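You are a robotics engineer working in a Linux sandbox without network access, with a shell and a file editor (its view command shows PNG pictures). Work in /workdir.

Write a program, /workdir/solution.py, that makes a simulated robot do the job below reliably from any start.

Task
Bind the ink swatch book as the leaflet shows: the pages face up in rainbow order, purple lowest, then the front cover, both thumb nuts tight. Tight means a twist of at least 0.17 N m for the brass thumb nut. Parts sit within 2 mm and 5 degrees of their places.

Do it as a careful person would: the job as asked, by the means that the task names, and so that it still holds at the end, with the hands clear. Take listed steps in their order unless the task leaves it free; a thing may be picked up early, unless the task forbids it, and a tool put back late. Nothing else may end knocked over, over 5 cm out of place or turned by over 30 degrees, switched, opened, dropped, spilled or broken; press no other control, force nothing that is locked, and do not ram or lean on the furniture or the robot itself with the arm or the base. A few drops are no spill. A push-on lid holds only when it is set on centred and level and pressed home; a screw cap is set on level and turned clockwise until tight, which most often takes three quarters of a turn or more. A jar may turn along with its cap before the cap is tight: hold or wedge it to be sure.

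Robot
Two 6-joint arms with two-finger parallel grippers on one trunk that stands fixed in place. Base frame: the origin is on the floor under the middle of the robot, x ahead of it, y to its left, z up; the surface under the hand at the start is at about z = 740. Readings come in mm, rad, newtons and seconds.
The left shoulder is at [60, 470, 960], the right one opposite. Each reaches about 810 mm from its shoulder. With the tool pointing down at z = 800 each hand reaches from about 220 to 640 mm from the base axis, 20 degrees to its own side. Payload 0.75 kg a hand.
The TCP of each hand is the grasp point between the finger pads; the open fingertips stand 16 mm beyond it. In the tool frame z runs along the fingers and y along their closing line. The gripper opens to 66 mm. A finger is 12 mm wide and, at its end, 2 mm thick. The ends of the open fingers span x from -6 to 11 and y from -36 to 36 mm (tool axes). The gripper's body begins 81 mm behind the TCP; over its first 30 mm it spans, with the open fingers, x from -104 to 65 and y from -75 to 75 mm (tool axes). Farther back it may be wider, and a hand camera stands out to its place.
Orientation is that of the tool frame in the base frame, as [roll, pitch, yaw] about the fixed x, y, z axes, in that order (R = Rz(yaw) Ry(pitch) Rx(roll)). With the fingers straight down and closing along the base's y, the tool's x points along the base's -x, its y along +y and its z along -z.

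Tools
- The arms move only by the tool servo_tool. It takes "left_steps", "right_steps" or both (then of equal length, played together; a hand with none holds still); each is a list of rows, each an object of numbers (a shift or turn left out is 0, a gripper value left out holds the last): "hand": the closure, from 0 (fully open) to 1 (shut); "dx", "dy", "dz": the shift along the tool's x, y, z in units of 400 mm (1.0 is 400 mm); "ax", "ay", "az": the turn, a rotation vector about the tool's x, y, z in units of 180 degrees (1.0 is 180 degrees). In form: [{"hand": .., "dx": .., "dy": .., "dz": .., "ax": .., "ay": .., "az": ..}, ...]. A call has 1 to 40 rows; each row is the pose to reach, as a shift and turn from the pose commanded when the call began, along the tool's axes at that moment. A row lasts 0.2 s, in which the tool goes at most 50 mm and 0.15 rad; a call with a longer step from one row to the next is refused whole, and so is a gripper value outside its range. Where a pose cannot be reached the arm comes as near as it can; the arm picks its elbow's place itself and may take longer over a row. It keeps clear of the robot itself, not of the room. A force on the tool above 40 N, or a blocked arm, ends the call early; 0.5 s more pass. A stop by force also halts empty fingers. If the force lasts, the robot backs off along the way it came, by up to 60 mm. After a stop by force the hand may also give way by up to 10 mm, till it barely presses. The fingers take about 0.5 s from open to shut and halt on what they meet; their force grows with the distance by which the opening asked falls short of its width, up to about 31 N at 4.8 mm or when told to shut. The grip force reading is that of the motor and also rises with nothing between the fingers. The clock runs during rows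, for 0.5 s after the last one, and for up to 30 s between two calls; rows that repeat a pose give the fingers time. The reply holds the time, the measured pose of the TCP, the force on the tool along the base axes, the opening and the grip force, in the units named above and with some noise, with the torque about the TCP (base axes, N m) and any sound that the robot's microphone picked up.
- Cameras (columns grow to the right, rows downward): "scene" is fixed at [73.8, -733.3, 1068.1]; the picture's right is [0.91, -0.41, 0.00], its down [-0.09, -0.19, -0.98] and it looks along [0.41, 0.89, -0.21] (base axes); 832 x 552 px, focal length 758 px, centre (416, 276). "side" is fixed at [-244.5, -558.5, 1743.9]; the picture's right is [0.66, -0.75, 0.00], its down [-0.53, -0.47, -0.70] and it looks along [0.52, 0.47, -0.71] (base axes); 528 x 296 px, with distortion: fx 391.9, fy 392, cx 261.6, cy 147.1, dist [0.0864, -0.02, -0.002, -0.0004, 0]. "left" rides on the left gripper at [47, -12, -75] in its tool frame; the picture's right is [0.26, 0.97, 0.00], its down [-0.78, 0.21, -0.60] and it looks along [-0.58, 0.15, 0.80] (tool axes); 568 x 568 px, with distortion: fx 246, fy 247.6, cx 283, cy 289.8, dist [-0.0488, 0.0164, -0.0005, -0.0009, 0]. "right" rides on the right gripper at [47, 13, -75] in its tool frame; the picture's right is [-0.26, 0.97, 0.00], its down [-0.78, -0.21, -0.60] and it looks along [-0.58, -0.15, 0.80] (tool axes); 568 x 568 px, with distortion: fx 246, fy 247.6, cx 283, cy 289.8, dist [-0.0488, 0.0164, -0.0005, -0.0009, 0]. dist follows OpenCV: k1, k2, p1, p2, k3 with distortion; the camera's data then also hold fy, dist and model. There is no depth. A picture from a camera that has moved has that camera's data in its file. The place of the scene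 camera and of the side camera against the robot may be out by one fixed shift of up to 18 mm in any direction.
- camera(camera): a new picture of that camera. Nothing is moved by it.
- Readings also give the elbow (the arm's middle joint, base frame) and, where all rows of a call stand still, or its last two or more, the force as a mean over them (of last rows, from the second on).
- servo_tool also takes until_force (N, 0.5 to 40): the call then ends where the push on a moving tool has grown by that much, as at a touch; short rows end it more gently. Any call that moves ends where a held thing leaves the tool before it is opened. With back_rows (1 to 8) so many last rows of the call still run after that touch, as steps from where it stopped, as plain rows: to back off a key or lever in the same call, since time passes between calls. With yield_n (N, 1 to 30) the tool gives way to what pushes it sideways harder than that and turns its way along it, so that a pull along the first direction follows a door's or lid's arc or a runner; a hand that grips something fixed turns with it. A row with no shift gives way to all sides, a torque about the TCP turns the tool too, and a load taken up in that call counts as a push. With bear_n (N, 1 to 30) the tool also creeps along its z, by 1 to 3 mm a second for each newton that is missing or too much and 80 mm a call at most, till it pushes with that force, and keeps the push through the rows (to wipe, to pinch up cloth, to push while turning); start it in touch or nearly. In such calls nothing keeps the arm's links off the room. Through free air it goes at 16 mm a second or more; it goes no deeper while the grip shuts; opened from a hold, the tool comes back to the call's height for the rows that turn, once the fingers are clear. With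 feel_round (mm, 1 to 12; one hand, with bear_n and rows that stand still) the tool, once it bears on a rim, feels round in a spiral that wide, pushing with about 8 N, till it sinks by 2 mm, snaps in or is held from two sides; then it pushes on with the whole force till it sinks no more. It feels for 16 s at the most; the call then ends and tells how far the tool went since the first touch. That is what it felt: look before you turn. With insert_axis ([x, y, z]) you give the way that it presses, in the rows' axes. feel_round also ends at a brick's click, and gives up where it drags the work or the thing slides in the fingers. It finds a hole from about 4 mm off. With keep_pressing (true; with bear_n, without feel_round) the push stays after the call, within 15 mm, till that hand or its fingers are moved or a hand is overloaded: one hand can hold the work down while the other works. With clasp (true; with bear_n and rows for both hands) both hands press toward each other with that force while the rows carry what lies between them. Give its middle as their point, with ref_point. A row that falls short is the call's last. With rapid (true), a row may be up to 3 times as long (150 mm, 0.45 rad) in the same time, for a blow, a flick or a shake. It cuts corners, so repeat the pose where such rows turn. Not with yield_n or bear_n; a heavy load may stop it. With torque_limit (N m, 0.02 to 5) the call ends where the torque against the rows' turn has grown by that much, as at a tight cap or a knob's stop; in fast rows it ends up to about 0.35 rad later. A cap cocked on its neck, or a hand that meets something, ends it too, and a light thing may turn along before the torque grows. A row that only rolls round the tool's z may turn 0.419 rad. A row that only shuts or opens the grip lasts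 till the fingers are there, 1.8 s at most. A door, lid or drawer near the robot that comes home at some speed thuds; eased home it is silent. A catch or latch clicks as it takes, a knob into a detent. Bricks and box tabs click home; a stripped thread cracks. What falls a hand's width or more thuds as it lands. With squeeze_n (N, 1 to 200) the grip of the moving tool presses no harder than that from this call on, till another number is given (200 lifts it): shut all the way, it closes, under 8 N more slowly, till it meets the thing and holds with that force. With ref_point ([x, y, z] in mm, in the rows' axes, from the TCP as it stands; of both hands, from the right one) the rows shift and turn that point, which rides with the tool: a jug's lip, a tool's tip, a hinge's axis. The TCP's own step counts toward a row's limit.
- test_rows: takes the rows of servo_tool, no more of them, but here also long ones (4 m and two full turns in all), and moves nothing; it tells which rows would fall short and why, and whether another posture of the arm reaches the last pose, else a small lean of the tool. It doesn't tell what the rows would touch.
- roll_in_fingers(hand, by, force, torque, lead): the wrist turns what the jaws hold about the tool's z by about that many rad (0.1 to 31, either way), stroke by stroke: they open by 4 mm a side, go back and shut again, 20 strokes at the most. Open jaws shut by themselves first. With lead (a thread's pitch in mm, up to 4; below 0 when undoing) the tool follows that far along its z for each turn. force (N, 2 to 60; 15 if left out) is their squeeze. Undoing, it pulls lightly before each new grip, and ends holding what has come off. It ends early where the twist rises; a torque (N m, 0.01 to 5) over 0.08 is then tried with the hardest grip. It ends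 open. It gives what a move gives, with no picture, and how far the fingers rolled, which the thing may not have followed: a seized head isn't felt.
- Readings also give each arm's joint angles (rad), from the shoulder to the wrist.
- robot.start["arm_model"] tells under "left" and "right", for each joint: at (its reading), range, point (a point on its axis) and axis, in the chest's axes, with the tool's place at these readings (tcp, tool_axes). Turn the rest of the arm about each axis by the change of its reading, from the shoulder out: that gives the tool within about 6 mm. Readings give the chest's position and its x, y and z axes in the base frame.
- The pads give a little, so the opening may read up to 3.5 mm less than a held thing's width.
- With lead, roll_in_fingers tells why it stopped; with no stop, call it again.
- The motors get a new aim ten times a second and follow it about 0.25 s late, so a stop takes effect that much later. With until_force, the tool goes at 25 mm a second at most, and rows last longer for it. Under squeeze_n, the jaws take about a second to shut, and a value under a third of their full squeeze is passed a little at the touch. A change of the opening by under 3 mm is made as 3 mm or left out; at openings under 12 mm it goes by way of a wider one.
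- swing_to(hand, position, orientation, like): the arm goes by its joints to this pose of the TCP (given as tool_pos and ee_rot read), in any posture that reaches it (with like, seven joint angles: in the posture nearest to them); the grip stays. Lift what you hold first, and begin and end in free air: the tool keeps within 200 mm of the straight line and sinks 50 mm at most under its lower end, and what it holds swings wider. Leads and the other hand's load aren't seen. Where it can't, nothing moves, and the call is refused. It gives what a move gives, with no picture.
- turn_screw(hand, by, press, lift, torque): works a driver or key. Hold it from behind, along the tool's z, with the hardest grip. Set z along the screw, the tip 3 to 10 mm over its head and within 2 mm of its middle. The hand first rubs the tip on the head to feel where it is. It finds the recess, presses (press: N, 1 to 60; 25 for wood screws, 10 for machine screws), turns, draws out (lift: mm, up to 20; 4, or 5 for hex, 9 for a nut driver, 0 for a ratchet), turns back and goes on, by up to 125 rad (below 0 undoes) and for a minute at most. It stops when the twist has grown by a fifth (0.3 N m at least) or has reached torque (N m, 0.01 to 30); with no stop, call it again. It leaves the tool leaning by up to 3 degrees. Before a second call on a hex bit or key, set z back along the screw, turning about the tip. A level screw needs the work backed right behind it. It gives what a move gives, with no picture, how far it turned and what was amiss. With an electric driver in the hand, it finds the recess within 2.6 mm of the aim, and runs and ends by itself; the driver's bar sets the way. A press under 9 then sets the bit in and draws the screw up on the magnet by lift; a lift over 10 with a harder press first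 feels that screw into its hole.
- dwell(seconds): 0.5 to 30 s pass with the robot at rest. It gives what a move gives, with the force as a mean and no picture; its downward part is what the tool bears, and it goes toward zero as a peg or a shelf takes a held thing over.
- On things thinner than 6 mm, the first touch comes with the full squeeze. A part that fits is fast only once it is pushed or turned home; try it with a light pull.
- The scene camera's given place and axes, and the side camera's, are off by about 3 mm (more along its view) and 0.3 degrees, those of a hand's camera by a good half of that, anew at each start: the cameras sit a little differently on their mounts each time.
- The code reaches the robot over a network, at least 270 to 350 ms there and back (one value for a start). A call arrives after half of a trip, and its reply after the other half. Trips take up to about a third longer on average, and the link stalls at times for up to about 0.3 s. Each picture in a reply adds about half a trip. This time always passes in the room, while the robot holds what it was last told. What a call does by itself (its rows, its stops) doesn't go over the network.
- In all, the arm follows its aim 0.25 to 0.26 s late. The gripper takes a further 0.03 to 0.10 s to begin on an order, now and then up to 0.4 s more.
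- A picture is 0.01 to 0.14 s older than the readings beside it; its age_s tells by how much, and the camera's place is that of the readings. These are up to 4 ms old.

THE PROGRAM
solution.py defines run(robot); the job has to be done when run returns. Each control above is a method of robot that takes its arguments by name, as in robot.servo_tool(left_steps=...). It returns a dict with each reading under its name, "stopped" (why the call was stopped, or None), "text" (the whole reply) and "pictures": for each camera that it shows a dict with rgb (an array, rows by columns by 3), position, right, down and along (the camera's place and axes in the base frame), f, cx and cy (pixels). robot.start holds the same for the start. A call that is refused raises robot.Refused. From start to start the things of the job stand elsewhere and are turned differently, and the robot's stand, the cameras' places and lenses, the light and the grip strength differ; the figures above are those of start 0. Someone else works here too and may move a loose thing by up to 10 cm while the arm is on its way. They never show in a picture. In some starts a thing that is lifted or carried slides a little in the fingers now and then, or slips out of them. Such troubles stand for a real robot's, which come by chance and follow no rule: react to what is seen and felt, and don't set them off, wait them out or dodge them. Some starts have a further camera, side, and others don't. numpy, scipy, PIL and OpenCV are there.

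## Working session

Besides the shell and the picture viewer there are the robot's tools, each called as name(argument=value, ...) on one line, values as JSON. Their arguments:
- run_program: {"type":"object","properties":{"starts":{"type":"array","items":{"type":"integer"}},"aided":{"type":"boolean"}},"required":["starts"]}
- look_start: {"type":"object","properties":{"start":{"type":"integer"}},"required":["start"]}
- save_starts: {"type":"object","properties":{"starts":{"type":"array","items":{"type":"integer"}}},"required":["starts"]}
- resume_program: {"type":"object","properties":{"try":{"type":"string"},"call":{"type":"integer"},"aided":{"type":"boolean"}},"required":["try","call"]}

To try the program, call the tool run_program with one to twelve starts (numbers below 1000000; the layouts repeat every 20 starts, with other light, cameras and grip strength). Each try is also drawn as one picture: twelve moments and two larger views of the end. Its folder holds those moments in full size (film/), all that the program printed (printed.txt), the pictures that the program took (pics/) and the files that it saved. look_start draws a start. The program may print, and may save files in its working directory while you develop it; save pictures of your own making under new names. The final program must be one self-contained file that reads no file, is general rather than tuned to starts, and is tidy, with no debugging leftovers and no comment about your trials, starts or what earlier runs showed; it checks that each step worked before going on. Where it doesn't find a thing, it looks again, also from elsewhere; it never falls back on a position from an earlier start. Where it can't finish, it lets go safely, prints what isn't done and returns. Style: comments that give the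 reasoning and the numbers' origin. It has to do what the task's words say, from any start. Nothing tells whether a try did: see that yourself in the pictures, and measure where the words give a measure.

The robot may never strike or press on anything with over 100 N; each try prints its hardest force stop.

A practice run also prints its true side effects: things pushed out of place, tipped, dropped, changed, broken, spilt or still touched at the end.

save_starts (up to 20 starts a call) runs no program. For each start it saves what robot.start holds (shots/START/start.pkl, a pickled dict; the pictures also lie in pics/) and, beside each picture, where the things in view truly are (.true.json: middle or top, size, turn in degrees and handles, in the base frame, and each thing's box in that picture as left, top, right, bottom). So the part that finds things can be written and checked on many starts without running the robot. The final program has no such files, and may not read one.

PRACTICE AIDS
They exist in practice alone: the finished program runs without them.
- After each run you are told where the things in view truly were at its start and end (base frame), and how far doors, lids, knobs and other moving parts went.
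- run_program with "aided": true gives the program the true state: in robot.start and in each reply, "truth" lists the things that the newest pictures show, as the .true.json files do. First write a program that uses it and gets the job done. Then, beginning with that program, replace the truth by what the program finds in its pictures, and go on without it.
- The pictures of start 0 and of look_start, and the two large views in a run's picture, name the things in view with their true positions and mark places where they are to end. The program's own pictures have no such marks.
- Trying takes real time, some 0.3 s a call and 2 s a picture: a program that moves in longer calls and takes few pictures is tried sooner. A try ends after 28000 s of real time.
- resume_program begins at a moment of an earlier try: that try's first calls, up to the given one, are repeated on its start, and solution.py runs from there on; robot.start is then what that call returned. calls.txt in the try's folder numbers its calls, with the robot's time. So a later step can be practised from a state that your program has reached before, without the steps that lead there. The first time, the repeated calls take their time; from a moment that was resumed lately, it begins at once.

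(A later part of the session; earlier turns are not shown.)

run_program(starts=[301,304,306,309,311,313,318,319,327,340,357,376])

```text
start 301: the program ran to its end; ended at 1852 s after 735 calls; force stops 0; side effects: none; picture: runs/034_start301/film.png
truly, at the start (base frame, mm): purple swatch page middle [416.0, -55.0, 761.0], turned -90.0 degrees; blue swatch page middle [504.0, 325.0, 761.0], turned -90.0 degrees; green swatch page middle [328.0, -55.0, 761.0], turned -90.0 degrees; yellow swatch page middle [328.0, 325.0, 761.0], turned -90.0 degrees; orange swatch page middle [504.0, -55.0, 761.0], turned -90.0 degrees; red swatch page middle [416.0, 325.0, 761.0], turned -90.0 degrees; front cover middle [512.0, 135.0, 761.0], turned -90.0 degrees; brass thumb nut middle [332.0, 175.0, 757.0], turned -90.0 degrees; brass thumb nut middle [332.0, 95.0, 757.0], turned -90.0 degrees; leaf-stamped t-shirt middle [448.0, -306.0, 770.0], its own corners (two of the hem, then the upper outer ends) [[467.0, -258.0, 742.0], [462.0, -323.0, 741.0], [465.0, -390.0, 741.0], [409.0, -244.0, 741.0]], the middle of its top edge [437.0, -359.0, 767.0], 21% lying open; back cover with posts middle [420.0, 135.0, 780.0], turned -90.0 degrees; swatch book board middle [420.0, 135.0, 753.0], turned -90.0 degrees
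truly, at the end (base frame, mm): purple swatch page middle [416.0, 136.0, 767.0], turned -91.0 degrees; blue swatch page middle [415.0, 136.0, 770.0], turned -91.0 degrees; green swatch page middle [416.0, 137.0, 773.0], turned -91.0 degrees; yellow swatch page middle [416.0, 137.0, 776.0], turned -91.0 degrees; orange swatch page middle [416.0, 137.0, 779.0], turned -91.0 degrees; red swatch page middle [416.0, 137.0, 782.0], turned -90.0 degrees; front cover middle [419.0, 137.0, 785.0], turned -91.0 degrees; brass thumb nut middle [435.0, 176.0, 794.0], turned -119.0 degrees; brass thumb nut middle [434.0, 96.0, 794.0], turned -118.0 degrees; leaf-stamped t-shirt middle [448.0, -306.0, 770.0], its own corners (two of the hem, then the upper outer ends) [[467.0, -258.0, 742.0], [462.0, -323.0, 741.0], [465.0, -390.0, 741.0], [409.0, -244.0, 741.0]], the middle of its top edge [437.0, -359.0, 767.0], 21% lying open; folded yellow t-shirt middle [400.0, -615.0, 771.0], turned -89.0 degrees; folded yellow t-shirt middle [410.0, -610.0, 750.0], turned -91.0 degrees; back cover with posts middle [420.0, 136.0, 780.0], turned -90.0 degrees; swatch book board middle [420.0, 136.0, 753.0], turned -90.0 degrees; leaflet middle [676.0, 138.0, 873.0], turned -92.0 degrees
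Done: the purple page
Done: the blue page
Trying again: the left arm stopped: stopped in row 6 (left hand): the held thing left the tool; the commanded pose is now the measured one
Done: the green page
Done: the yellow page
Done: the orange page
Done: the red page
Done: the cover
The twist on the nut read 0.29 N m.
Done: one nut
The twist on the nut read 0.36 N m.
Done: the other nut

start 304: the program ran to its end; ended at 1792 s after 671 calls; force stops 0; side effects: none; picture: runs/034_start304/film.png
truly, at the start (base frame, mm): purple swatch page middle [466.0, -5.0, 761.0], turned -90.0 degrees; blue swatch page middle [554.0, 375.0, 761.0], turned -90.0 degrees; green swatch page middle [378.0, -5.0, 761.0], turned -90.0 degrees; yellow swatch page middle [378.0, 375.0, 761.0], turned -90.0 degrees; orange swatch page middle [554.0, -5.0, 761.0], turned -90.0 degrees; red swatch page middle [466.0, 375.0, 761.0], turned -90.0 degrees; front cover middle [562.0, 185.0, 761.0], turned -90.0 degrees; brass thumb nut middle [382.0, 225.0, 757.0], turned -90.0 degrees; brass thumb nut middle [382.0, 145.0, 757.0], turned -90.0 degrees; back cover with posts middle [470.0, 185.0, 780.0], turned -90.0 degrees; swatch book board middle [470.0, 185.0, 753.0], turned -90.0 degrees; leaf-stamped t-shirt middle [498.0, -256.0, 770.0], its own corners (two of the hem, then the upper outer ends) [[517.0, -208.0, 742.0], [512.0, -273.0, 741.0], [515.0, -340.0, 741.0], [459.0, -194.0, 741.0]], the middle of its top edge [487.0, -309.0, 767.0], 21% lying open; leaflet middle [736.0, 108.0, 873.0], turned -96.0 degrees
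truly, at the end (base frame, mm): purple swatch page middle [466.0, 185.0, 767.0], turned -90.0 degrees; blue swatch page middle [467.0, 187.0, 770.0], turned -91.0 degrees; green swatch page middle [465.0, 187.0, 773.0], turned -91.0 degrees; yellow swatch page middle [466.0, 187.0, 776.0], turned -90.0 degrees; orange swatch page middle [466.0, 187.0, 779.0], turned -90.0 degrees; red swatch page middle [466.0, 187.0, 782.0], turned -90.0 degrees; front cover middle [470.0, 187.0, 785.0], turned -90.0 degrees; brass thumb nut middle [485.0, 226.0, 794.0], turned -118.0 degrees; brass thumb nut middle [484.0, 146.0, 794.0], turned -119.0 degrees; folded yellow t-shirt middle [450.0, -565.0, 771.0], turned -89.0 degrees; folded yellow t-shirt middle [460.0, -561.0, 750.0], turned -91.0 degrees; leaf-stamped t-shirt middle [498.0, -256.0, 770.0], its own corners (two of the hem, then the upper outer ends) [[517.0, -208.0, 742.0], [512.0, -273.0, 741.0], [515.0, -340.0, 741.0], [459.0, -194.0, 741.0]], the middle of its top edge [487.0, -309.0, 767.0], 21% lying open; back cover with posts middle [470.0, 186.0, 780.0], turned -90.0 degrees; swatch book board middle [470.0, 186.0, 753.0], turned -90.0 degrees
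Done: the purple page
Trying again: the blue part has missed the posts
Done: the blue page
Done: the green page
Done: the yellow page
Done: the orange page
Done: the red page
Done: the cover
The twist on the nut read 0.37 N m.
Done: one nut
The twist on the nut read 0.34 N m.
Done: the other nut

start 306: the program ran to its end; ended at 1662 s after 631 calls; force stops 0; side effects: none; picture: runs/034_start306/film.png
truly, at the start (base frame, mm): purple swatch page middle [366.0, -155.0, 761.0], turned -90.0 degrees; blue swatch page middle [454.0, 225.0, 761.0], turned -90.0 degrees; green swatch page middle [278.0, -155.0, 761.0], turned -90.0 degrees; yellow swatch page middle [278.0, 225.0, 761.0], turned -90.0 degrees; orange swatch page middle [454.0, -155.0, 761.0], turned -90.0 degrees; red swatch page middle [366.0, 225.0, 761.0], turned -90.0 degrees; front cover middle [462.0, 35.0, 761.0], turned -90.0 degrees; brass thumb nut middle [282.0, 75.0, 757.0], turned -90.0 degrees; brass thumb nut middle [282.0, -5.0, 757.0], turned -90.0 degrees; leaf-stamped t-shirt middle [398.0, -406.0, 770.0], its own corners (two of the hem, then the upper outer ends) [[417.0, -358.0, 742.0], [412.0, -423.0, 741.0], [415.0, -490.0, 741.0], [359.0, -344.0, 741.0]], the middle of its top edge [387.0, -459.0, 767.0], 21% lying open; back cover with posts middle [370.0, 35.0, 780.0], turned -90.0 degrees; swatch book board middle [370.0, 35.0, 753.0], turned -90.0 degrees; leaflet middle [650.0, 14.0, 873.0], turned -92.0 degrees
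truly, at the end (base frame, mm): purple swatch page middle [366.0, 35.0, 767.0], turned -91.0 degrees; blue swatch page middle [366.0, 35.0, 770.0], turned -91.0 degrees; green swatch page middle [366.0, 35.0, 773.0], turned -91.0 degrees; yellow swatch page middle [366.0, 35.0, 776.0], turned -91.0 degrees; orange swatch page middle [366.0, 34.0, 779.0], turned -91.0 degrees; red swatch page middle [366.0, 35.0, 782.0], turned -91.0 degrees; front cover middle [370.0, 35.0, 785.0], turned -91.0 degrees; brass thumb nut middle [385.0, 75.0, 794.0], turned -114.0 degrees; brass thumb nut middle [384.0, -5.0, 794.0], turned -141.0 degrees; leaf-stamped t-shirt middle [398.0, -406.0, 770.0], its own corners (two of the hem, then the upper outer ends) [[417.0, -358.0, 742.0], [412.0, -423.0, 741.0], [415.0, -490.0, 741.0], [359.0, -344.0, 741.0]], the middle of its top edge [387.0, -459.0, 767.0], 21% lying open; folded yellow t-shirt middle [350.0, -715.0, 771.0], turned -89.0 degrees; folded yellow t-shirt middle [360.0, -711.0, 750.0], turned -91.0 degrees; back cover with posts middle [370.0, 35.0, 780.0], turned -90.0 degrees; swatch book board middle [370.0, 35.0, 753.0], turned -90.0 degrees
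Done: the purple page
Done: the blue page
Done: the green page
Done: the yellow page
Done: the orange page
Done: the red page
Done: the cover
The twist on the nut read 0.39 N m.
Done: one nut
The twist on the nut read 0.36 N m.
Done: the other nut

start 309: the program ran to its end; ended at 2411 s after 1168 calls; force stops 0; side effects: sb back tipped; picture: runs/034_start309/film.png
truly, at the start (base frame, mm): purple swatch page middle [366.0, -155.0, 761.0], turned -90.0 degrees; blue swatch page middle [454.0, 225.0, 761.0], turned -90.0 degrees; green swatch page middle [278.0, -155.0, 761.0], turned -90.0 degrees; yellow swatch page middle [278.0, 225.0, 761.0], turned -90.0 degrees; orange swatch page middle [454.0, -155.0, 761.0], turned -90.0 degrees; red swatch page middle [366.0, 225.0, 761.0], turned -90.0 degrees; front cover middle [462.0, 35.0, 761.0], turned -90.0 degrees; brass thumb nut middle [282.0, 75.0, 757.0], turned -90.0 degrees; brass thumb nut middle [282.0, -5.0, 757.0], turned -90.0 degrees; back cover with posts middle [370.0, 35.0, 780.0], turned -90.0 degrees; swatch book board middle [370.0, 35.0, 753.0], turned -90.0 degrees; leaflet middle [651.0, 78.0, 873.0], turned -94.0 degrees; leaf-stamped t-shirt middle [398.0, -406.0, 770.0], its own corners (two of the hem, then the upper outer ends) [[417.0, -358.0, 742.0], [412.0, -423.0, 741.0], [415.0, -490.0, 741.0], [359.0, -344.0, 741.0]], the middle of its top edge [387.0, -459.0, 767.0], 21% lying open
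truly, at the end (base frame, mm): purple swatch page middle [371.0, -250.0, 774.0], turned -178.0 degrees; blue swatch page middle [372.0, -248.0, 772.0], turned -178.0 degrees; green swatch page middle [372.0, -246.0, 770.0], turned -178.0 degrees; yellow swatch page middle [371.0, -245.0, 767.0], turned -178.0 degrees; orange swatch page middle [371.0, -243.0, 764.0], turned -178.0 degrees; red swatch page middle [372.0, -241.0, 762.0], turned -178.0 degrees; front cover middle [372.0, -236.0, 762.0], turned -178.0 degrees; brass thumb nut middle [330.0, -217.0, 763.0], turned -65.0 degrees; brass thumb nut middle [410.0, -218.0, 763.0], turned -164.0 degrees; leaflet middle [664.0, 141.0, 873.0], turned -86.0 degrees; swatch book board middle [368.0, 34.0, 753.0], turned -90.0 degrees
Done: the purple page
Done: the blue page
Done: the green page
Done: the yellow page
Done: the orange page
Done: the red page
Done: the cover
The twist on the nut read 0.38 N m.
Done: one nut
Trying again: the nut is not to be seen on its post
Trying again: the book is nowhere to be seen
Trying again: the book is nowhere to be seen
Trying again: the book is nowhere to be seen
Trying again: the book is nowhere to be seen
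Trying again: the book is nowhere to be seen
Trying again: the book is not where it was
Trying again: the right arm stays 93.7 mm off its aim
Trying again: the right arm stays 93.1 mm off its aim
Trying again: the right arm stays 95.5 mm off its aim
Trying again: the right arm stays 94.8 mm off its aim
Giving up on the other nut: it failed again and again. Not done: the other nut

start 311: the program ran to its end; ended at 1706 s after 659 calls; force stops 0; side effects: none; picture: runs/034_start311/film.png
truly, at the start (base frame, mm): purple swatch page middle [416.0, 45.0, 761.0], turned -90.0 degrees; blue swatch page middle [504.0, 425.0, 761.0], turned -90.0 degrees; green swatch page middle [328.0, 45.0, 761.0], turned -90.0 degrees; yellow swatch page middle [328.0, 425.0, 761.0], turned -90.0 degrees; orange swatch page middle [504.0, 45.0, 761.0], turned -90.0 degrees; red swatch page middle [416.0, 425.0, 761.0], turned -90.0 degrees; front cover middle [512.0, 235.0, 761.0], turned -90.0 degrees; brass thumb nut middle [316.0, 288.0, 757.0], turned 69.0 degrees; brass thumb nut middle [332.0, 195.0, 757.0], turned -90.0 degrees; leaf-stamped t-shirt middle [448.0, -206.0, 770.0], its own corners (two of the hem, then the upper outer ends) [[467.0, -158.0, 742.0], [462.0, -223.0, 741.0], [465.0, -290.0, 741.0], [409.0, -144.0, 741.0]], the middle of its top edge [437.0, -259.0, 767.0], 21% lying open; back cover with posts middle [420.0, 235.0, 780.0], turned -90.0 degrees; swatch book board middle [420.0, 235.0, 753.0], turned -90.0 degrees; leaflet middle [679.0, 131.0, 873.0], turned -92.0 degrees
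truly, at the end (base frame, mm): purple swatch page middle [415.0, 236.0, 767.0], turned -91.0 degrees; blue swatch page middle [416.0, 236.0, 770.0], turned -90.0 degrees; green swatch page middle [416.0, 236.0, 773.0], turned -90.0 degrees; yellow swatch page middle [416.0, 236.0, 776.0], turned -91.0 degrees; orange swatch page middle [416.0, 236.0, 779.0], turned -90.0 degrees; red swatch page middle [416.0, 236.0, 782.0], turned -90.0 degrees; front cover middle [419.0, 237.0, 785.0], turned -90.0 degrees; brass thumb nut middle [435.0, 276.0, 794.0], turned 59.0 degrees; brass thumb nut middle [434.0, 196.0, 794.0], turned -105.0 degrees; folded yellow t-shirt middle [400.0, -515.0, 771.0], turned -89.0 degrees; folded yellow t-shirt middle [410.0, -511.0, 750.0], turned -91.0 degrees; back cover with posts middle [420.0, 236.0, 780.0], turned -90.0 degrees; swatch book board middle [420.0, 236.0, 753.0], turned -90.0 degrees; leaf-stamped t-shirt middle [448.0, -206.0, 770.0], its own corners (two of the hem, then the upper outer ends) [[467.0, -158.0, 742.0], [462.0, -223.0, 741.0], [465.0, -290.0, 741.0], [409.0, -144.0, 741.0]], the middle of its top edge [437.0, -259.0, 767.0], 21% lying open; leaflet middle [679.0, 131.0, 873.0], turned -92.0 degrees
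Done: the purple page
Done: the blue page
Done: the green page
Done: the yellow page
Done: the orange page
Done: the red page
Done: the cover
Trying again: the nut is no longer where it was
The twist on the nut read 0.34 N m.
Done: one nut
The twist on the nut read 0.34 N m.
Done: the other nut

start 313: the program ran to its end; ended at 1680 s after 643 calls; force stops 0; side effects: none; picture: runs/034_start313/film.png
truly, at the start (base frame, mm): purple swatch page middle [416.0, -55.0, 761.0], turned -90.0 degrees; blue swatch page middle [504.0, 325.0, 761.0], turned -90.0 degrees; green swatch page middle [328.0, -55.0, 761.0], turned -90.0 degrees; yellow swatch page middle [328.0, 325.0, 761.0], turned -90.0 degrees; orange swatch page middle [504.0, -55.0, 761.0], turned -90.0 degrees; red swatch page middle [416.0, 325.0, 761.0], turned -90.0 degrees; front cover middle [512.0, 135.0, 761.0], turned -90.0 degrees; brass thumb nut middle [332.0, 175.0, 757.0], turned -90.0 degrees; brass thumb nut middle [332.0, 95.0, 757.0], turned -90.0 degrees; back cover with posts middle [420.0, 135.0, 780.0], turned -90.0 degrees; swatch book board middle [420.0, 135.0, 753.0], turned -90.0 degrees; leaf-stamped t-shirt middle [448.0, -306.0, 770.0], its own corners (two of the hem, then the upper outer ends) [[467.0, -258.0, 742.0], [462.0, -323.0, 741.0], [465.0, -390.0, 741.0], [409.0, -244.0, 741.0]], the middle of its top edge [437.0, -359.0, 767.0], 21% lying open; leaflet middle [694.0, 146.0, 873.0], turned -84.0 degrees
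truly, at the end (base frame, mm): purple swatch page middle [415.0, 136.0, 767.0], turned -91.0 degrees; blue swatch page middle [415.0, 137.0, 770.0], turned -91.0 degrees; green swatch page middle [415.0, 137.0, 773.0], turned -91.0 degrees; yellow swatch page middle [416.0, 137.0, 776.0], turned -91.0 degrees; orange swatch page middle [416.0, 137.0, 779.0], turned -91.0 degrees; red swatch page middle [416.0, 136.0, 782.0], turned -91.0 degrees; front cover middle [420.0, 137.0, 785.0], turned -91.0 degrees; brass thumb nut middle [434.0, 176.0, 794.0], turned -113.0 degrees; brass thumb nut middle [434.0, 96.0, 794.0], turned -115.0 degrees; leaf-stamped t-shirt middle [448.0, -306.0, 770.0], its own corners (two of the hem, then the upper outer ends) [[467.0, -258.0, 742.0], [462.0, -323.0, 741.0], [465.0, -390.0, 741.0], [409.0, -244.0, 741.0]], the middle of its top edge [437.0, -359.0, 767.0], 21% lying open; folded yellow t-shirt middle [400.0, -615.0, 771.0], turned -89.0 degrees; folded yellow t-shirt middle [410.0, -611.0, 750.0], turned -91.0 degrees; back cover with posts middle [420.0, 136.0, 780.0], turned -90.0 degrees; swatch book board middle [420.0, 136.0, 753.0], turned -90.0 degrees; leaflet middle [694.0, 146.0, 873.0], turned -84.0 degrees
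Done: the purple page
Done: the blue page
Done: the green page
Done: the yellow page
Done: the orange page
Done: the red page
Done: the cover
The twist on the nut read 0.34 N m.
Done: one nut
The twist on the nut read 0.34 N m.
Done: the other nut

start 318: the program ran to its end; ended at 1872 s after 737 calls; force stops 0; side effects: none; picture: runs/034_start318/film.png
truly, at the start (base frame, mm): purple swatch page middle [516.0, -55.0, 761.0], turned -90.0 degrees; blue swatch page middle [604.0, 325.0, 761.0], turned -90.0 degrees; green swatch page middle [428.0, -55.0, 761.0], turned -90.0 degrees; yellow swatch page middle [428.0, 325.0, 761.0], turned -90.0 degrees; orange swatch page middle [604.0, -55.0, 761.0], turned -90.0 degrees; red swatch page middle [516.0, 325.0, 761.0], turned -90.0 degrees; front cover middle [612.0, 135.0, 761.0], turned -90.0 degrees; brass thumb nut middle [432.0, 175.0, 757.0], turned -90.0 degrees; brass thumb nut middle [440.0, 82.0, 757.0], turned -56.0 degrees; back cover with posts middle [520.0, 135.0, 780.0], turned -90.0 degrees; swatch book board middle [520.0, 135.0, 753.0], turned -90.0 degrees
truly, at the end (base frame, mm): purple swatch page middle [516.0, 136.0, 767.0], turned -91.0 degrees; blue swatch page middle [515.0, 136.0, 770.0], turned -91.0 degrees; green swatch page middle [516.0, 136.0, 773.0], turned -91.0 degrees; yellow swatch page middle [516.0, 137.0, 776.0], turned -91.0 degrees; orange swatch page middle [515.0, 137.0, 779.0], turned -91.0 degrees; red swatch page middle [516.0, 137.0, 782.0], turned -91.0 degrees; front cover middle [520.0, 137.0, 785.0], turned -91.0 degrees; brass thumb nut middle [534.0, 176.0, 794.0], turned -129.0 degrees; brass thumb nut middle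 [534.0, 96.0, 794.0], turned -117.0 degrees; leaf-stamped t-shirt middle [548.0, -306.0, 770.0], its own corners (two of the hem, then the upper outer ends) [[567.0, -258.0, 742.0], [562.0, -323.0, 741.0], [565.0, -390.0, 741.0], [509.0, -244.0, 741.0]], the middle of its top edge [537.0, -359.0, 767.0], 21% lying open; folded yellow t-shirt middle [500.0, -615.0, 771.0], turned -89.0 degrees; folded yellow t-shirt middle [510.0, -611.0, 750.0], turned -91.0 degrees; back cover with posts middle [520.0, 136.0, 780.0], turned -90.0 degrees; swatch book board middle [520.0, 136.0, 753.0], turned -90.0 degrees
Done: the purple page
Done: the blue page
Done: the green page
Done: the yellow page
Done: the orange page
Done: the red page
Done: the cover
The twist on the nut read 0.35 N m.
Done: one nut
The twist on the nut read 0.29 N m.
Done: the other nut

start 319: the program ran to its end; ended at 2279 s after 897 calls; force stops 0; side effects: none; picture: runs/034_start319/film.png
truly, at the start (base frame, mm): purple swatch page middle [466.0, -155.0, 761.0], turned -90.0 degrees; blue swatch page middle [554.0, 225.0, 761.0], turned -90.0 degrees; green swatch page middle [378.0, -155.0, 761.0], turned -90.0 degrees; yellow swatch page middle [378.0, 225.0, 761.0], turned -90.0 degrees; orange swatch page middle [554.0, -155.0, 761.0], turned -90.0 degrees; red swatch page middle [466.0, 225.0, 761.0], turned -90.0 degrees; front cover middle [562.0, 35.0, 761.0], turned -90.0 degrees; brass thumb nut middle [382.0, 75.0, 757.0], turned -90.0 degrees; brass thumb nut middle [400.0, 10.0, 757.0], turned 146.0 degrees; back cover with posts middle [470.0, 35.0, 780.0], turned -90.0 degrees; swatch book board middle [470.0, 35.0, 753.0], turned -90.0 degrees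; leaf-stamped t-shirt middle [498.0, -406.0, 770.0], its own corners (two of the hem, then the upper outer ends) [[517.0, -358.0, 742.0], [512.0, -423.0, 741.0], [515.0, -490.0, 741.0], [459.0, -344.0, 741.0]], the middle of its top edge [487.0, -459.0, 767.0], 21% lying open; leaflet middle [763.0, 50.0, 873.0], turned -89.0 degrees
truly, at the end (base frame, mm): purple swatch page middle [463.0, 37.0, 767.0], turned -91.0 degrees; blue swatch page middle [463.0, 38.0, 770.0], turned -91.0 degrees; green swatch page middle [463.0, 36.0, 773.0], turned -91.0 degrees; yellow swatch page middle [463.0, 37.0, 776.0], turned -90.0 degrees; orange swatch page middle [463.0, 37.0, 779.0], turned -91.0 degrees; red swatch page middle [463.0, 38.0, 782.0], turned -91.0 degrees; front cover middle [467.0, 37.0, 785.0], turned -91.0 degrees; brass thumb nut middle [482.0, 77.0, 794.0], turned -114.0 degrees; brass thumb nut middle [482.0, -3.0, 794.0], turned 104.0 degrees; leaf-stamped t-shirt middle [498.0, -406.0, 770.0], its own corners (two of the hem, then the upper outer ends) [[517.0, -358.0, 742.0], [512.0, -423.0, 741.0], [515.0, -490.0, 741.0], [459.0, -344.0, 741.0]], the middle of its top edge [487.0, -459.0, 767.0], 21% lying open; folded yellow t-shirt middle [450.0, -715.0, 771.0], turned -89.0 degrees; folded yellow t-shirt middle [460.0, -711.0, 750.0], turned -91.0 degrees; back cover with posts middle [467.0, 37.0, 780.0], turned -90.0 degrees; swatch book board middle [467.0, 37.0, 753.0], turned -90.0 degrees
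Trying again: the right arm stopped: stopped in row 5 (right hand): the held thing left the tool; the commanded pose is now the measured one
Done: the purple page
Done: the blue page
Done: the green page
Done: the yellow page
Done: the orange page
Trying again: the red part cannot be made out in the fingers
Trying again: the left arm stays 2.0 mm off its aim
Done: the red page
Done: the cover
The twist on the nut read 0.35 N m.
Done: one nut
The twist on the nut read 0.34 N m.
Done: the other nut

start 327: the program ran to its end; ended at 2116 s after 804 calls; force stops 0; side effects: none; picture: runs/034_start327/film.png
truly, at the start (base frame, mm): purple swatch page middle [516.0, -105.0, 761.0], turned -90.0 degrees; blue swatch page middle [604.0, 275.0, 761.0], turned -90.0 degrees; green swatch page middle [428.0, -105.0, 761.0], turned -90.0 degrees; yellow swatch page middle [428.0, 275.0, 761.0], turned -90.0 degrees; orange swatch page middle [604.0, -105.0, 761.0], turned -90.0 degrees; red swatch page middle [516.0, 275.0, 761.0], turned -90.0 degrees; front cover middle [612.0, 85.0, 761.0], turned -90.0 degrees; brass thumb nut middle [412.0, 139.0, 757.0], turned 38.0 degrees; brass thumb nut middle [421.0, 57.0, 757.0], turned 71.0 degrees; back cover with posts middle [520.0, 85.0, 780.0], turned -90.0 degrees; swatch book board middle [520.0, 85.0, 753.0], turned -90.0 degrees; leaf-stamped t-shirt middle [548.0, -356.0, 770.0], its own corners (two of the hem, then the upper outer ends) [[567.0, -308.0, 742.0], [562.0, -373.0, 741.0], [565.0, -440.0, 741.0], [509.0, -294.0, 741.0]], the middle of its top edge [537.0, -409.0, 767.0], 21% lying open; leaflet middle [795.0, 36.0, 873.0], turned -85.0 degrees
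truly, at the end (base frame, mm): purple swatch page middle [516.0, 86.0, 767.0], turned -91.0 degrees; blue swatch page middle [516.0, 86.0, 770.0], turned -91.0 degrees; green swatch page middle [516.0, 87.0, 773.0], turned -91.0 degrees; yellow swatch page middle [516.0, 87.0, 776.0], turned -91.0 degrees; orange swatch page middle [516.0, 87.0, 779.0], turned -91.0 degrees; red swatch page middle [516.0, 86.0, 782.0], turned -91.0 degrees; front cover middle [520.0, 87.0, 785.0], turned -92.0 degrees; brass thumb nut middle [534.0, 46.0, 794.0], turned 0.0 degrees; brass thumb nut middle [535.0, 126.0, 794.0], turned 40.0 degrees; leaf-stamped t-shirt middle [548.0, -356.0, 770.0], its own corners (two of the hem, then the upper outer ends) [[567.0, -308.0, 742.0], [562.0, -373.0, 741.0], [565.0, -440.0, 741.0], [509.0, -294.0, 741.0]], the middle of its top edge [537.0, -409.0, 767.0], 21% lying open; folded yellow t-shirt middle [500.0, -665.0, 771.0], turned -89.0 degrees; folded yellow t-shirt middle [510.0, -661.0, 750.0], turned -91.0 degrees; back cover with posts middle [520.0, 86.0, 780.0], turned -90.0 degrees; swatch book board middle [520.0, 86.0, 753.0], turned -90.0 degrees
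Done: the purple page
Done: the blue page
Done: the green page
Done: the yellow page
Done: the orange page
Done: the red page
Done: the cover
The twist on the nut read 0.36 N m.
Done: one nut
The twist on the nut read 0.34 N m.
Done: the other nut

start 340: the program ran to its end; ended at 2151 s after 764 calls; force stops 0; side effects: none; picture: runs/034_start340/film.png
truly, at the start (base frame, mm): purple swatch page middle [416.0, -155.0, 761.0], turned -90.0 degrees; blue swatch page middle [504.0, 225.0, 761.0], turned -90.0 degrees; green swatch page middle [328.0, -155.0, 761.0], turned -90.0 degrees; yellow swatch page middle [328.0, 225.0, 761.0], turned -90.0 degrees; orange swatch page middle [504.0, -155.0, 761.0], turned -90.0 degrees; red swatch page middle [416.0, 225.0, 761.0], turned -90.0 degrees; front cover middle [512.0, 35.0, 761.0], turned -90.0 degrees; brass thumb nut middle [332.0, 75.0, 757.0], turned -90.0 degrees; brass thumb nut middle [332.0, -5.0, 757.0], turned -90.0 degrees; back cover with posts middle [420.0, 35.0, 780.0], turned -90.0 degrees; swatch book board middle [420.0, 35.0, 753.0], turned -90.0 degrees; leaf-stamped t-shirt middle [448.0, -406.0, 770.0], its own corners (two of the hem, then the upper outer ends) [[467.0, -358.0, 742.0], [462.0, -423.0, 741.0], [465.0, -490.0, 741.0], [409.0, -344.0, 741.0]], the middle of its top edge [437.0, -459.0, 767.0], 21% lying open; leaflet middle [696.0, -10.0, 873.0], turned -90.0 degrees
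truly, at the end (base frame, mm): purple swatch page middle [414.0, 36.0, 767.0], turned -90.0 degrees; blue swatch page middle [413.0, 37.0, 770.0], turned -90.0 degrees; green swatch page middle [414.0, 37.0, 773.0], turned -90.0 degrees; yellow swatch page middle [414.0, 37.0, 776.0], turned -90.0 degrees; orange swatch page middle [414.0, 36.0, 779.0], turned -90.0 degrees; red swatch page middle [413.0, 36.0, 782.0], turned -90.0 degrees; front cover middle [417.0, 37.0, 785.0], turned -90.0 degrees; brass thumb nut middle [432.0, 77.0, 794.0], turned -110.0 degrees; brass thumb nut middle [432.0, -3.0, 794.0], turned -162.0 degrees; leaf-stamped t-shirt middle [448.0, -406.0, 770.0], its own corners (two of the hem, then the upper outer ends) [[467.0, -358.0, 742.0], [462.0, -423.0, 741.0], [465.0, -490.0, 741.0], [409.0, -344.0, 741.0]], the middle of its top edge [437.0, -459.0, 767.0], 21% lying open; folded yellow t-shirt middle [400.0, -715.0, 771.0], turned -89.0 degrees; folded yellow t-shirt middle [410.0, -711.0, 750.0], turned -91.0 degrees; back cover with posts middle [418.0, 37.0, 780.0], turned -90.0 degrees; swatch book board middle [418.0, 36.0, 753.0], turned -90.0 degrees
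Done: the purple page
Done: the blue page
Done: the green page
Done: the yellow page
Done: the orange page
Done: the red page
Done: the cover
The twist on the nut read 0.34 N m.
Done: one nut
The twist on the nut read 0.32 N m.
Done: the other nut

start 357: the program ran to its end; ended at 1737 s after 658 calls; force stops 0; side effects: none; picture: runs/034_start357/film.png
truly, at the start (base frame, mm): purple swatch page middle [366.0, -155.0, 761.0], turned -90.0 degrees; blue swatch page middle [454.0, 225.0, 761.0], turned -90.0 degrees; green swatch page middle [278.0, -155.0, 761.0], turned -90.0 degrees; yellow swatch page middle [278.0, 225.0, 761.0], turned -90.0 degrees; orange swatch page middle [454.0, -155.0, 761.0], turned -90.0 degrees; red swatch page middle [366.0, 225.0, 761.0], turned -90.0 degrees; front cover middle [462.0, 35.0, 761.0], turned -90.0 degrees; brass thumb nut middle [282.0, 75.0, 757.0], turned -90.0 degrees; brass thumb nut middle [282.0, -5.0, 757.0], turned -90.0 degrees; back cover with posts middle [370.0, 35.0, 780.0], turned -90.0 degrees; swatch book board middle [370.0, 35.0, 753.0], turned -90.0 degrees; leaflet middle [625.0, -95.0, 873.0], turned -88.0 degrees; leaf-stamped t-shirt middle [398.0, -406.0, 770.0], its own corners (two of the hem, then the upper outer ends) [[417.0, -358.0, 742.0], [412.0, -423.0, 741.0], [415.0, -490.0, 741.0], [359.0, -344.0, 741.0]], the middle of its top edge [387.0, -459.0, 767.0], 21% lying open
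truly, at the end (base frame, mm): purple swatch page middle [366.0, 34.0, 767.0], turned -91.0 degrees; blue swatch page middle [366.0, 34.0, 770.0], turned -91.0 degrees; green swatch page middle [365.0, 34.0, 773.0], turned -91.0 degrees; yellow swatch page middle [366.0, 34.0, 776.0], turned -91.0 degrees; orange swatch page middle [365.0, 34.0, 779.0], turned -91.0 degrees; red swatch page middle [365.0, 35.0, 782.0], turned -91.0 degrees; front cover middle [369.0, 35.0, 785.0], turned -91.0 degrees; brass thumb nut middle [384.0, 75.0, 794.0], turned -107.0 degrees; brass thumb nut middle [384.0, -5.0, 794.0], turned -136.0 degrees; leaf-stamped t-shirt middle [398.0, -406.0, 770.0], its own corners (two of the hem, then the upper outer ends) [[417.0, -358.0, 742.0], [412.0, -423.0, 741.0], [415.0, -490.0, 741.0], [359.0, -344.0, 741.0]], the middle of its top edge [387.0, -459.0, 767.0], 21% lying open; folded yellow t-shirt middle [350.0, -715.0, 771.0], turned -89.0 degrees; folded yellow t-shirt middle [360.0, -711.0, 750.0], turned -91.0 degrees; back cover with posts middle [370.0, 35.0, 780.0], turned -91.0 degrees; swatch book board middle [370.0, 35.0, 753.0], turned -90.0 degrees; leaflet middle [625.0, -95.0, 873.0], turned -88.0 degrees
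Done: the purple page
Done: the blue page
Done: the green page
Done: the yellow page
Done: the orange page
Done: the red page
Done: the cover
The twist on the nut read 0.34 N m.
Done: one nut
The twist on the nut read 0.34 N m.
Done: the other nut

start 376: the program ran to its end; ended at 1802 s after 706 calls; force stops 0; side effects: none; picture: runs/034_start376/film.png
truly, at the start (base frame, mm): purple swatch page middle [416.0, -5.0, 761.0], turned -90.0 degrees; blue swatch page middle [504.0, 375.0, 761.0], turned -90.0 degrees; green swatch page middle [328.0, -5.0, 761.0], turned -90.0 degrees; yellow swatch page middle [328.0, 375.0, 761.0], turned -90.0 degrees; orange swatch page middle [504.0, -5.0, 761.0], turned -90.0 degrees; red swatch page middle [416.0, 375.0, 761.0], turned -90.0 degrees; front cover middle [512.0, 185.0, 761.0], turned -90.0 degrees; brass thumb nut middle [332.0, 225.0, 757.0], turned -90.0 degrees; brass thumb nut middle [313.0, 123.0, 757.0], turned -51.0 degrees; back cover with posts middle [420.0, 185.0, 780.0], turned -90.0 degrees; swatch book board middle [420.0, 185.0, 753.0], turned -90.0 degrees; leaf-stamped t-shirt middle [448.0, -256.0, 770.0], its own corners (two of the hem, then the upper outer ends) [[467.0, -208.0, 742.0], [462.0, -273.0, 741.0], [465.0, -340.0, 741.0], [409.0, -194.0, 741.0]], the middle of its top edge [437.0, -309.0, 767.0], 21% lying open; leaflet middle [690.0, 94.0, 873.0], turned -95.0 degrees
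truly, at the end (base frame, mm): purple swatch page middle [416.0, 186.0, 767.0], turned -91.0 degrees; blue swatch page middle [415.0, 186.0, 770.0], turned -90.0 degrees; green swatch page middle [416.0, 186.0, 773.0], turned -90.0 degrees; yellow swatch page middle [415.0, 186.0, 776.0], turned -91.0 degrees; orange swatch page middle [415.0, 186.0, 779.0], turned -91.0 degrees; red swatch page middle [416.0, 186.0, 782.0], turned -91.0 degrees; front cover middle [419.0, 186.0, 785.0], turned -91.0 degrees; brass thumb nut middle [435.0, 225.0, 794.0], turned -100.0 degrees; brass thumb nut middle [434.0, 145.0, 794.0], turned -72.0 degrees; folded yellow t-shirt middle [400.0, -565.0, 771.0], turned -89.0 degrees; leaf-stamped t-shirt middle [448.0, -256.0, 770.0], its own corners (two of the hem, then the upper outer ends) [[467.0, -208.0, 742.0], [462.0, -273.0, 741.0], [465.0, -340.0, 741.0], [409.0, -194.0, 741.0]], the middle of its top edge [437.0, -309.0, 767.0], 21% lying open; folded yellow t-shirt middle [410.0, -561.0, 750.0], turned -91.0 degrees; back cover with posts middle [420.0, 185.0, 780.0], turned -90.0 degrees; swatch book board middle [420.0, 186.0, 753.0], turned -90.0 degrees
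Done: the purple page
Trying again: the left arm stopped: stopped in row 14 (left hand): the held thing left the tool; the commanded pose is now the measured one
Done: the blue page
Done: the green page
Done: the yellow page
Done: the orange page
Done: the red page
Done: the cover
Trying again: the nut is no longer where it was
The twist on the nut read 0.33 N m.
Done: one nut
The twist on the nut read 0.35 N m.
Done: the other nut
```

```bash
cd /workdir; ls runs/034_start309; cat runs/034_start309/printed.txt; ls runs/034_start309/film; ls runs/034_start309/pics | wc -l; wc -l runs/034_start309/calls.txt; md5sum solution.py
```

```text
calls.txt
film
film.png
pics
printed.txt
solution.py
Done: the purple page
Done: the blue page
Done: the green page
Done: the yellow page
Done: the orange page
Done: the red page
Done: the cover
The twist on the nut read 0.38 N m.
Done: one nut
Trying again: the nut is not to be seen on its post
Trying again: the book is nowhere to be seen
Trying again: the book is nowhere to be seen
Trying again: the book is nowhere to be seen
Trying again: the book is nowhere to be seen
Trying again: the book is nowhere to be seen
Trying again: the book is not where it was
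Trying again: the right arm stays 93.7 mm off its aim
Trying again: the right arm stays 93.1 mm off its aim
Trying again: the right arm stays 95.5 mm off its aim
Trying again: the right arm stays 94.8 mm off its aim
Giving up on the other nut: it failed again and again. Not done: the other nut
00_0s.png
01_46s.png
02_134s.png
03_209s.png
04_329s.png
05_634s.png
06_792s.png
07_1092s.png
08_1346s.png
09_1655s.png
10_2261s.png
11_2411s.png
542
1168 runs/034_start309/calls.txt
2faa1eab36484b5f03ff0ffcfb00d16e  solution.py
```

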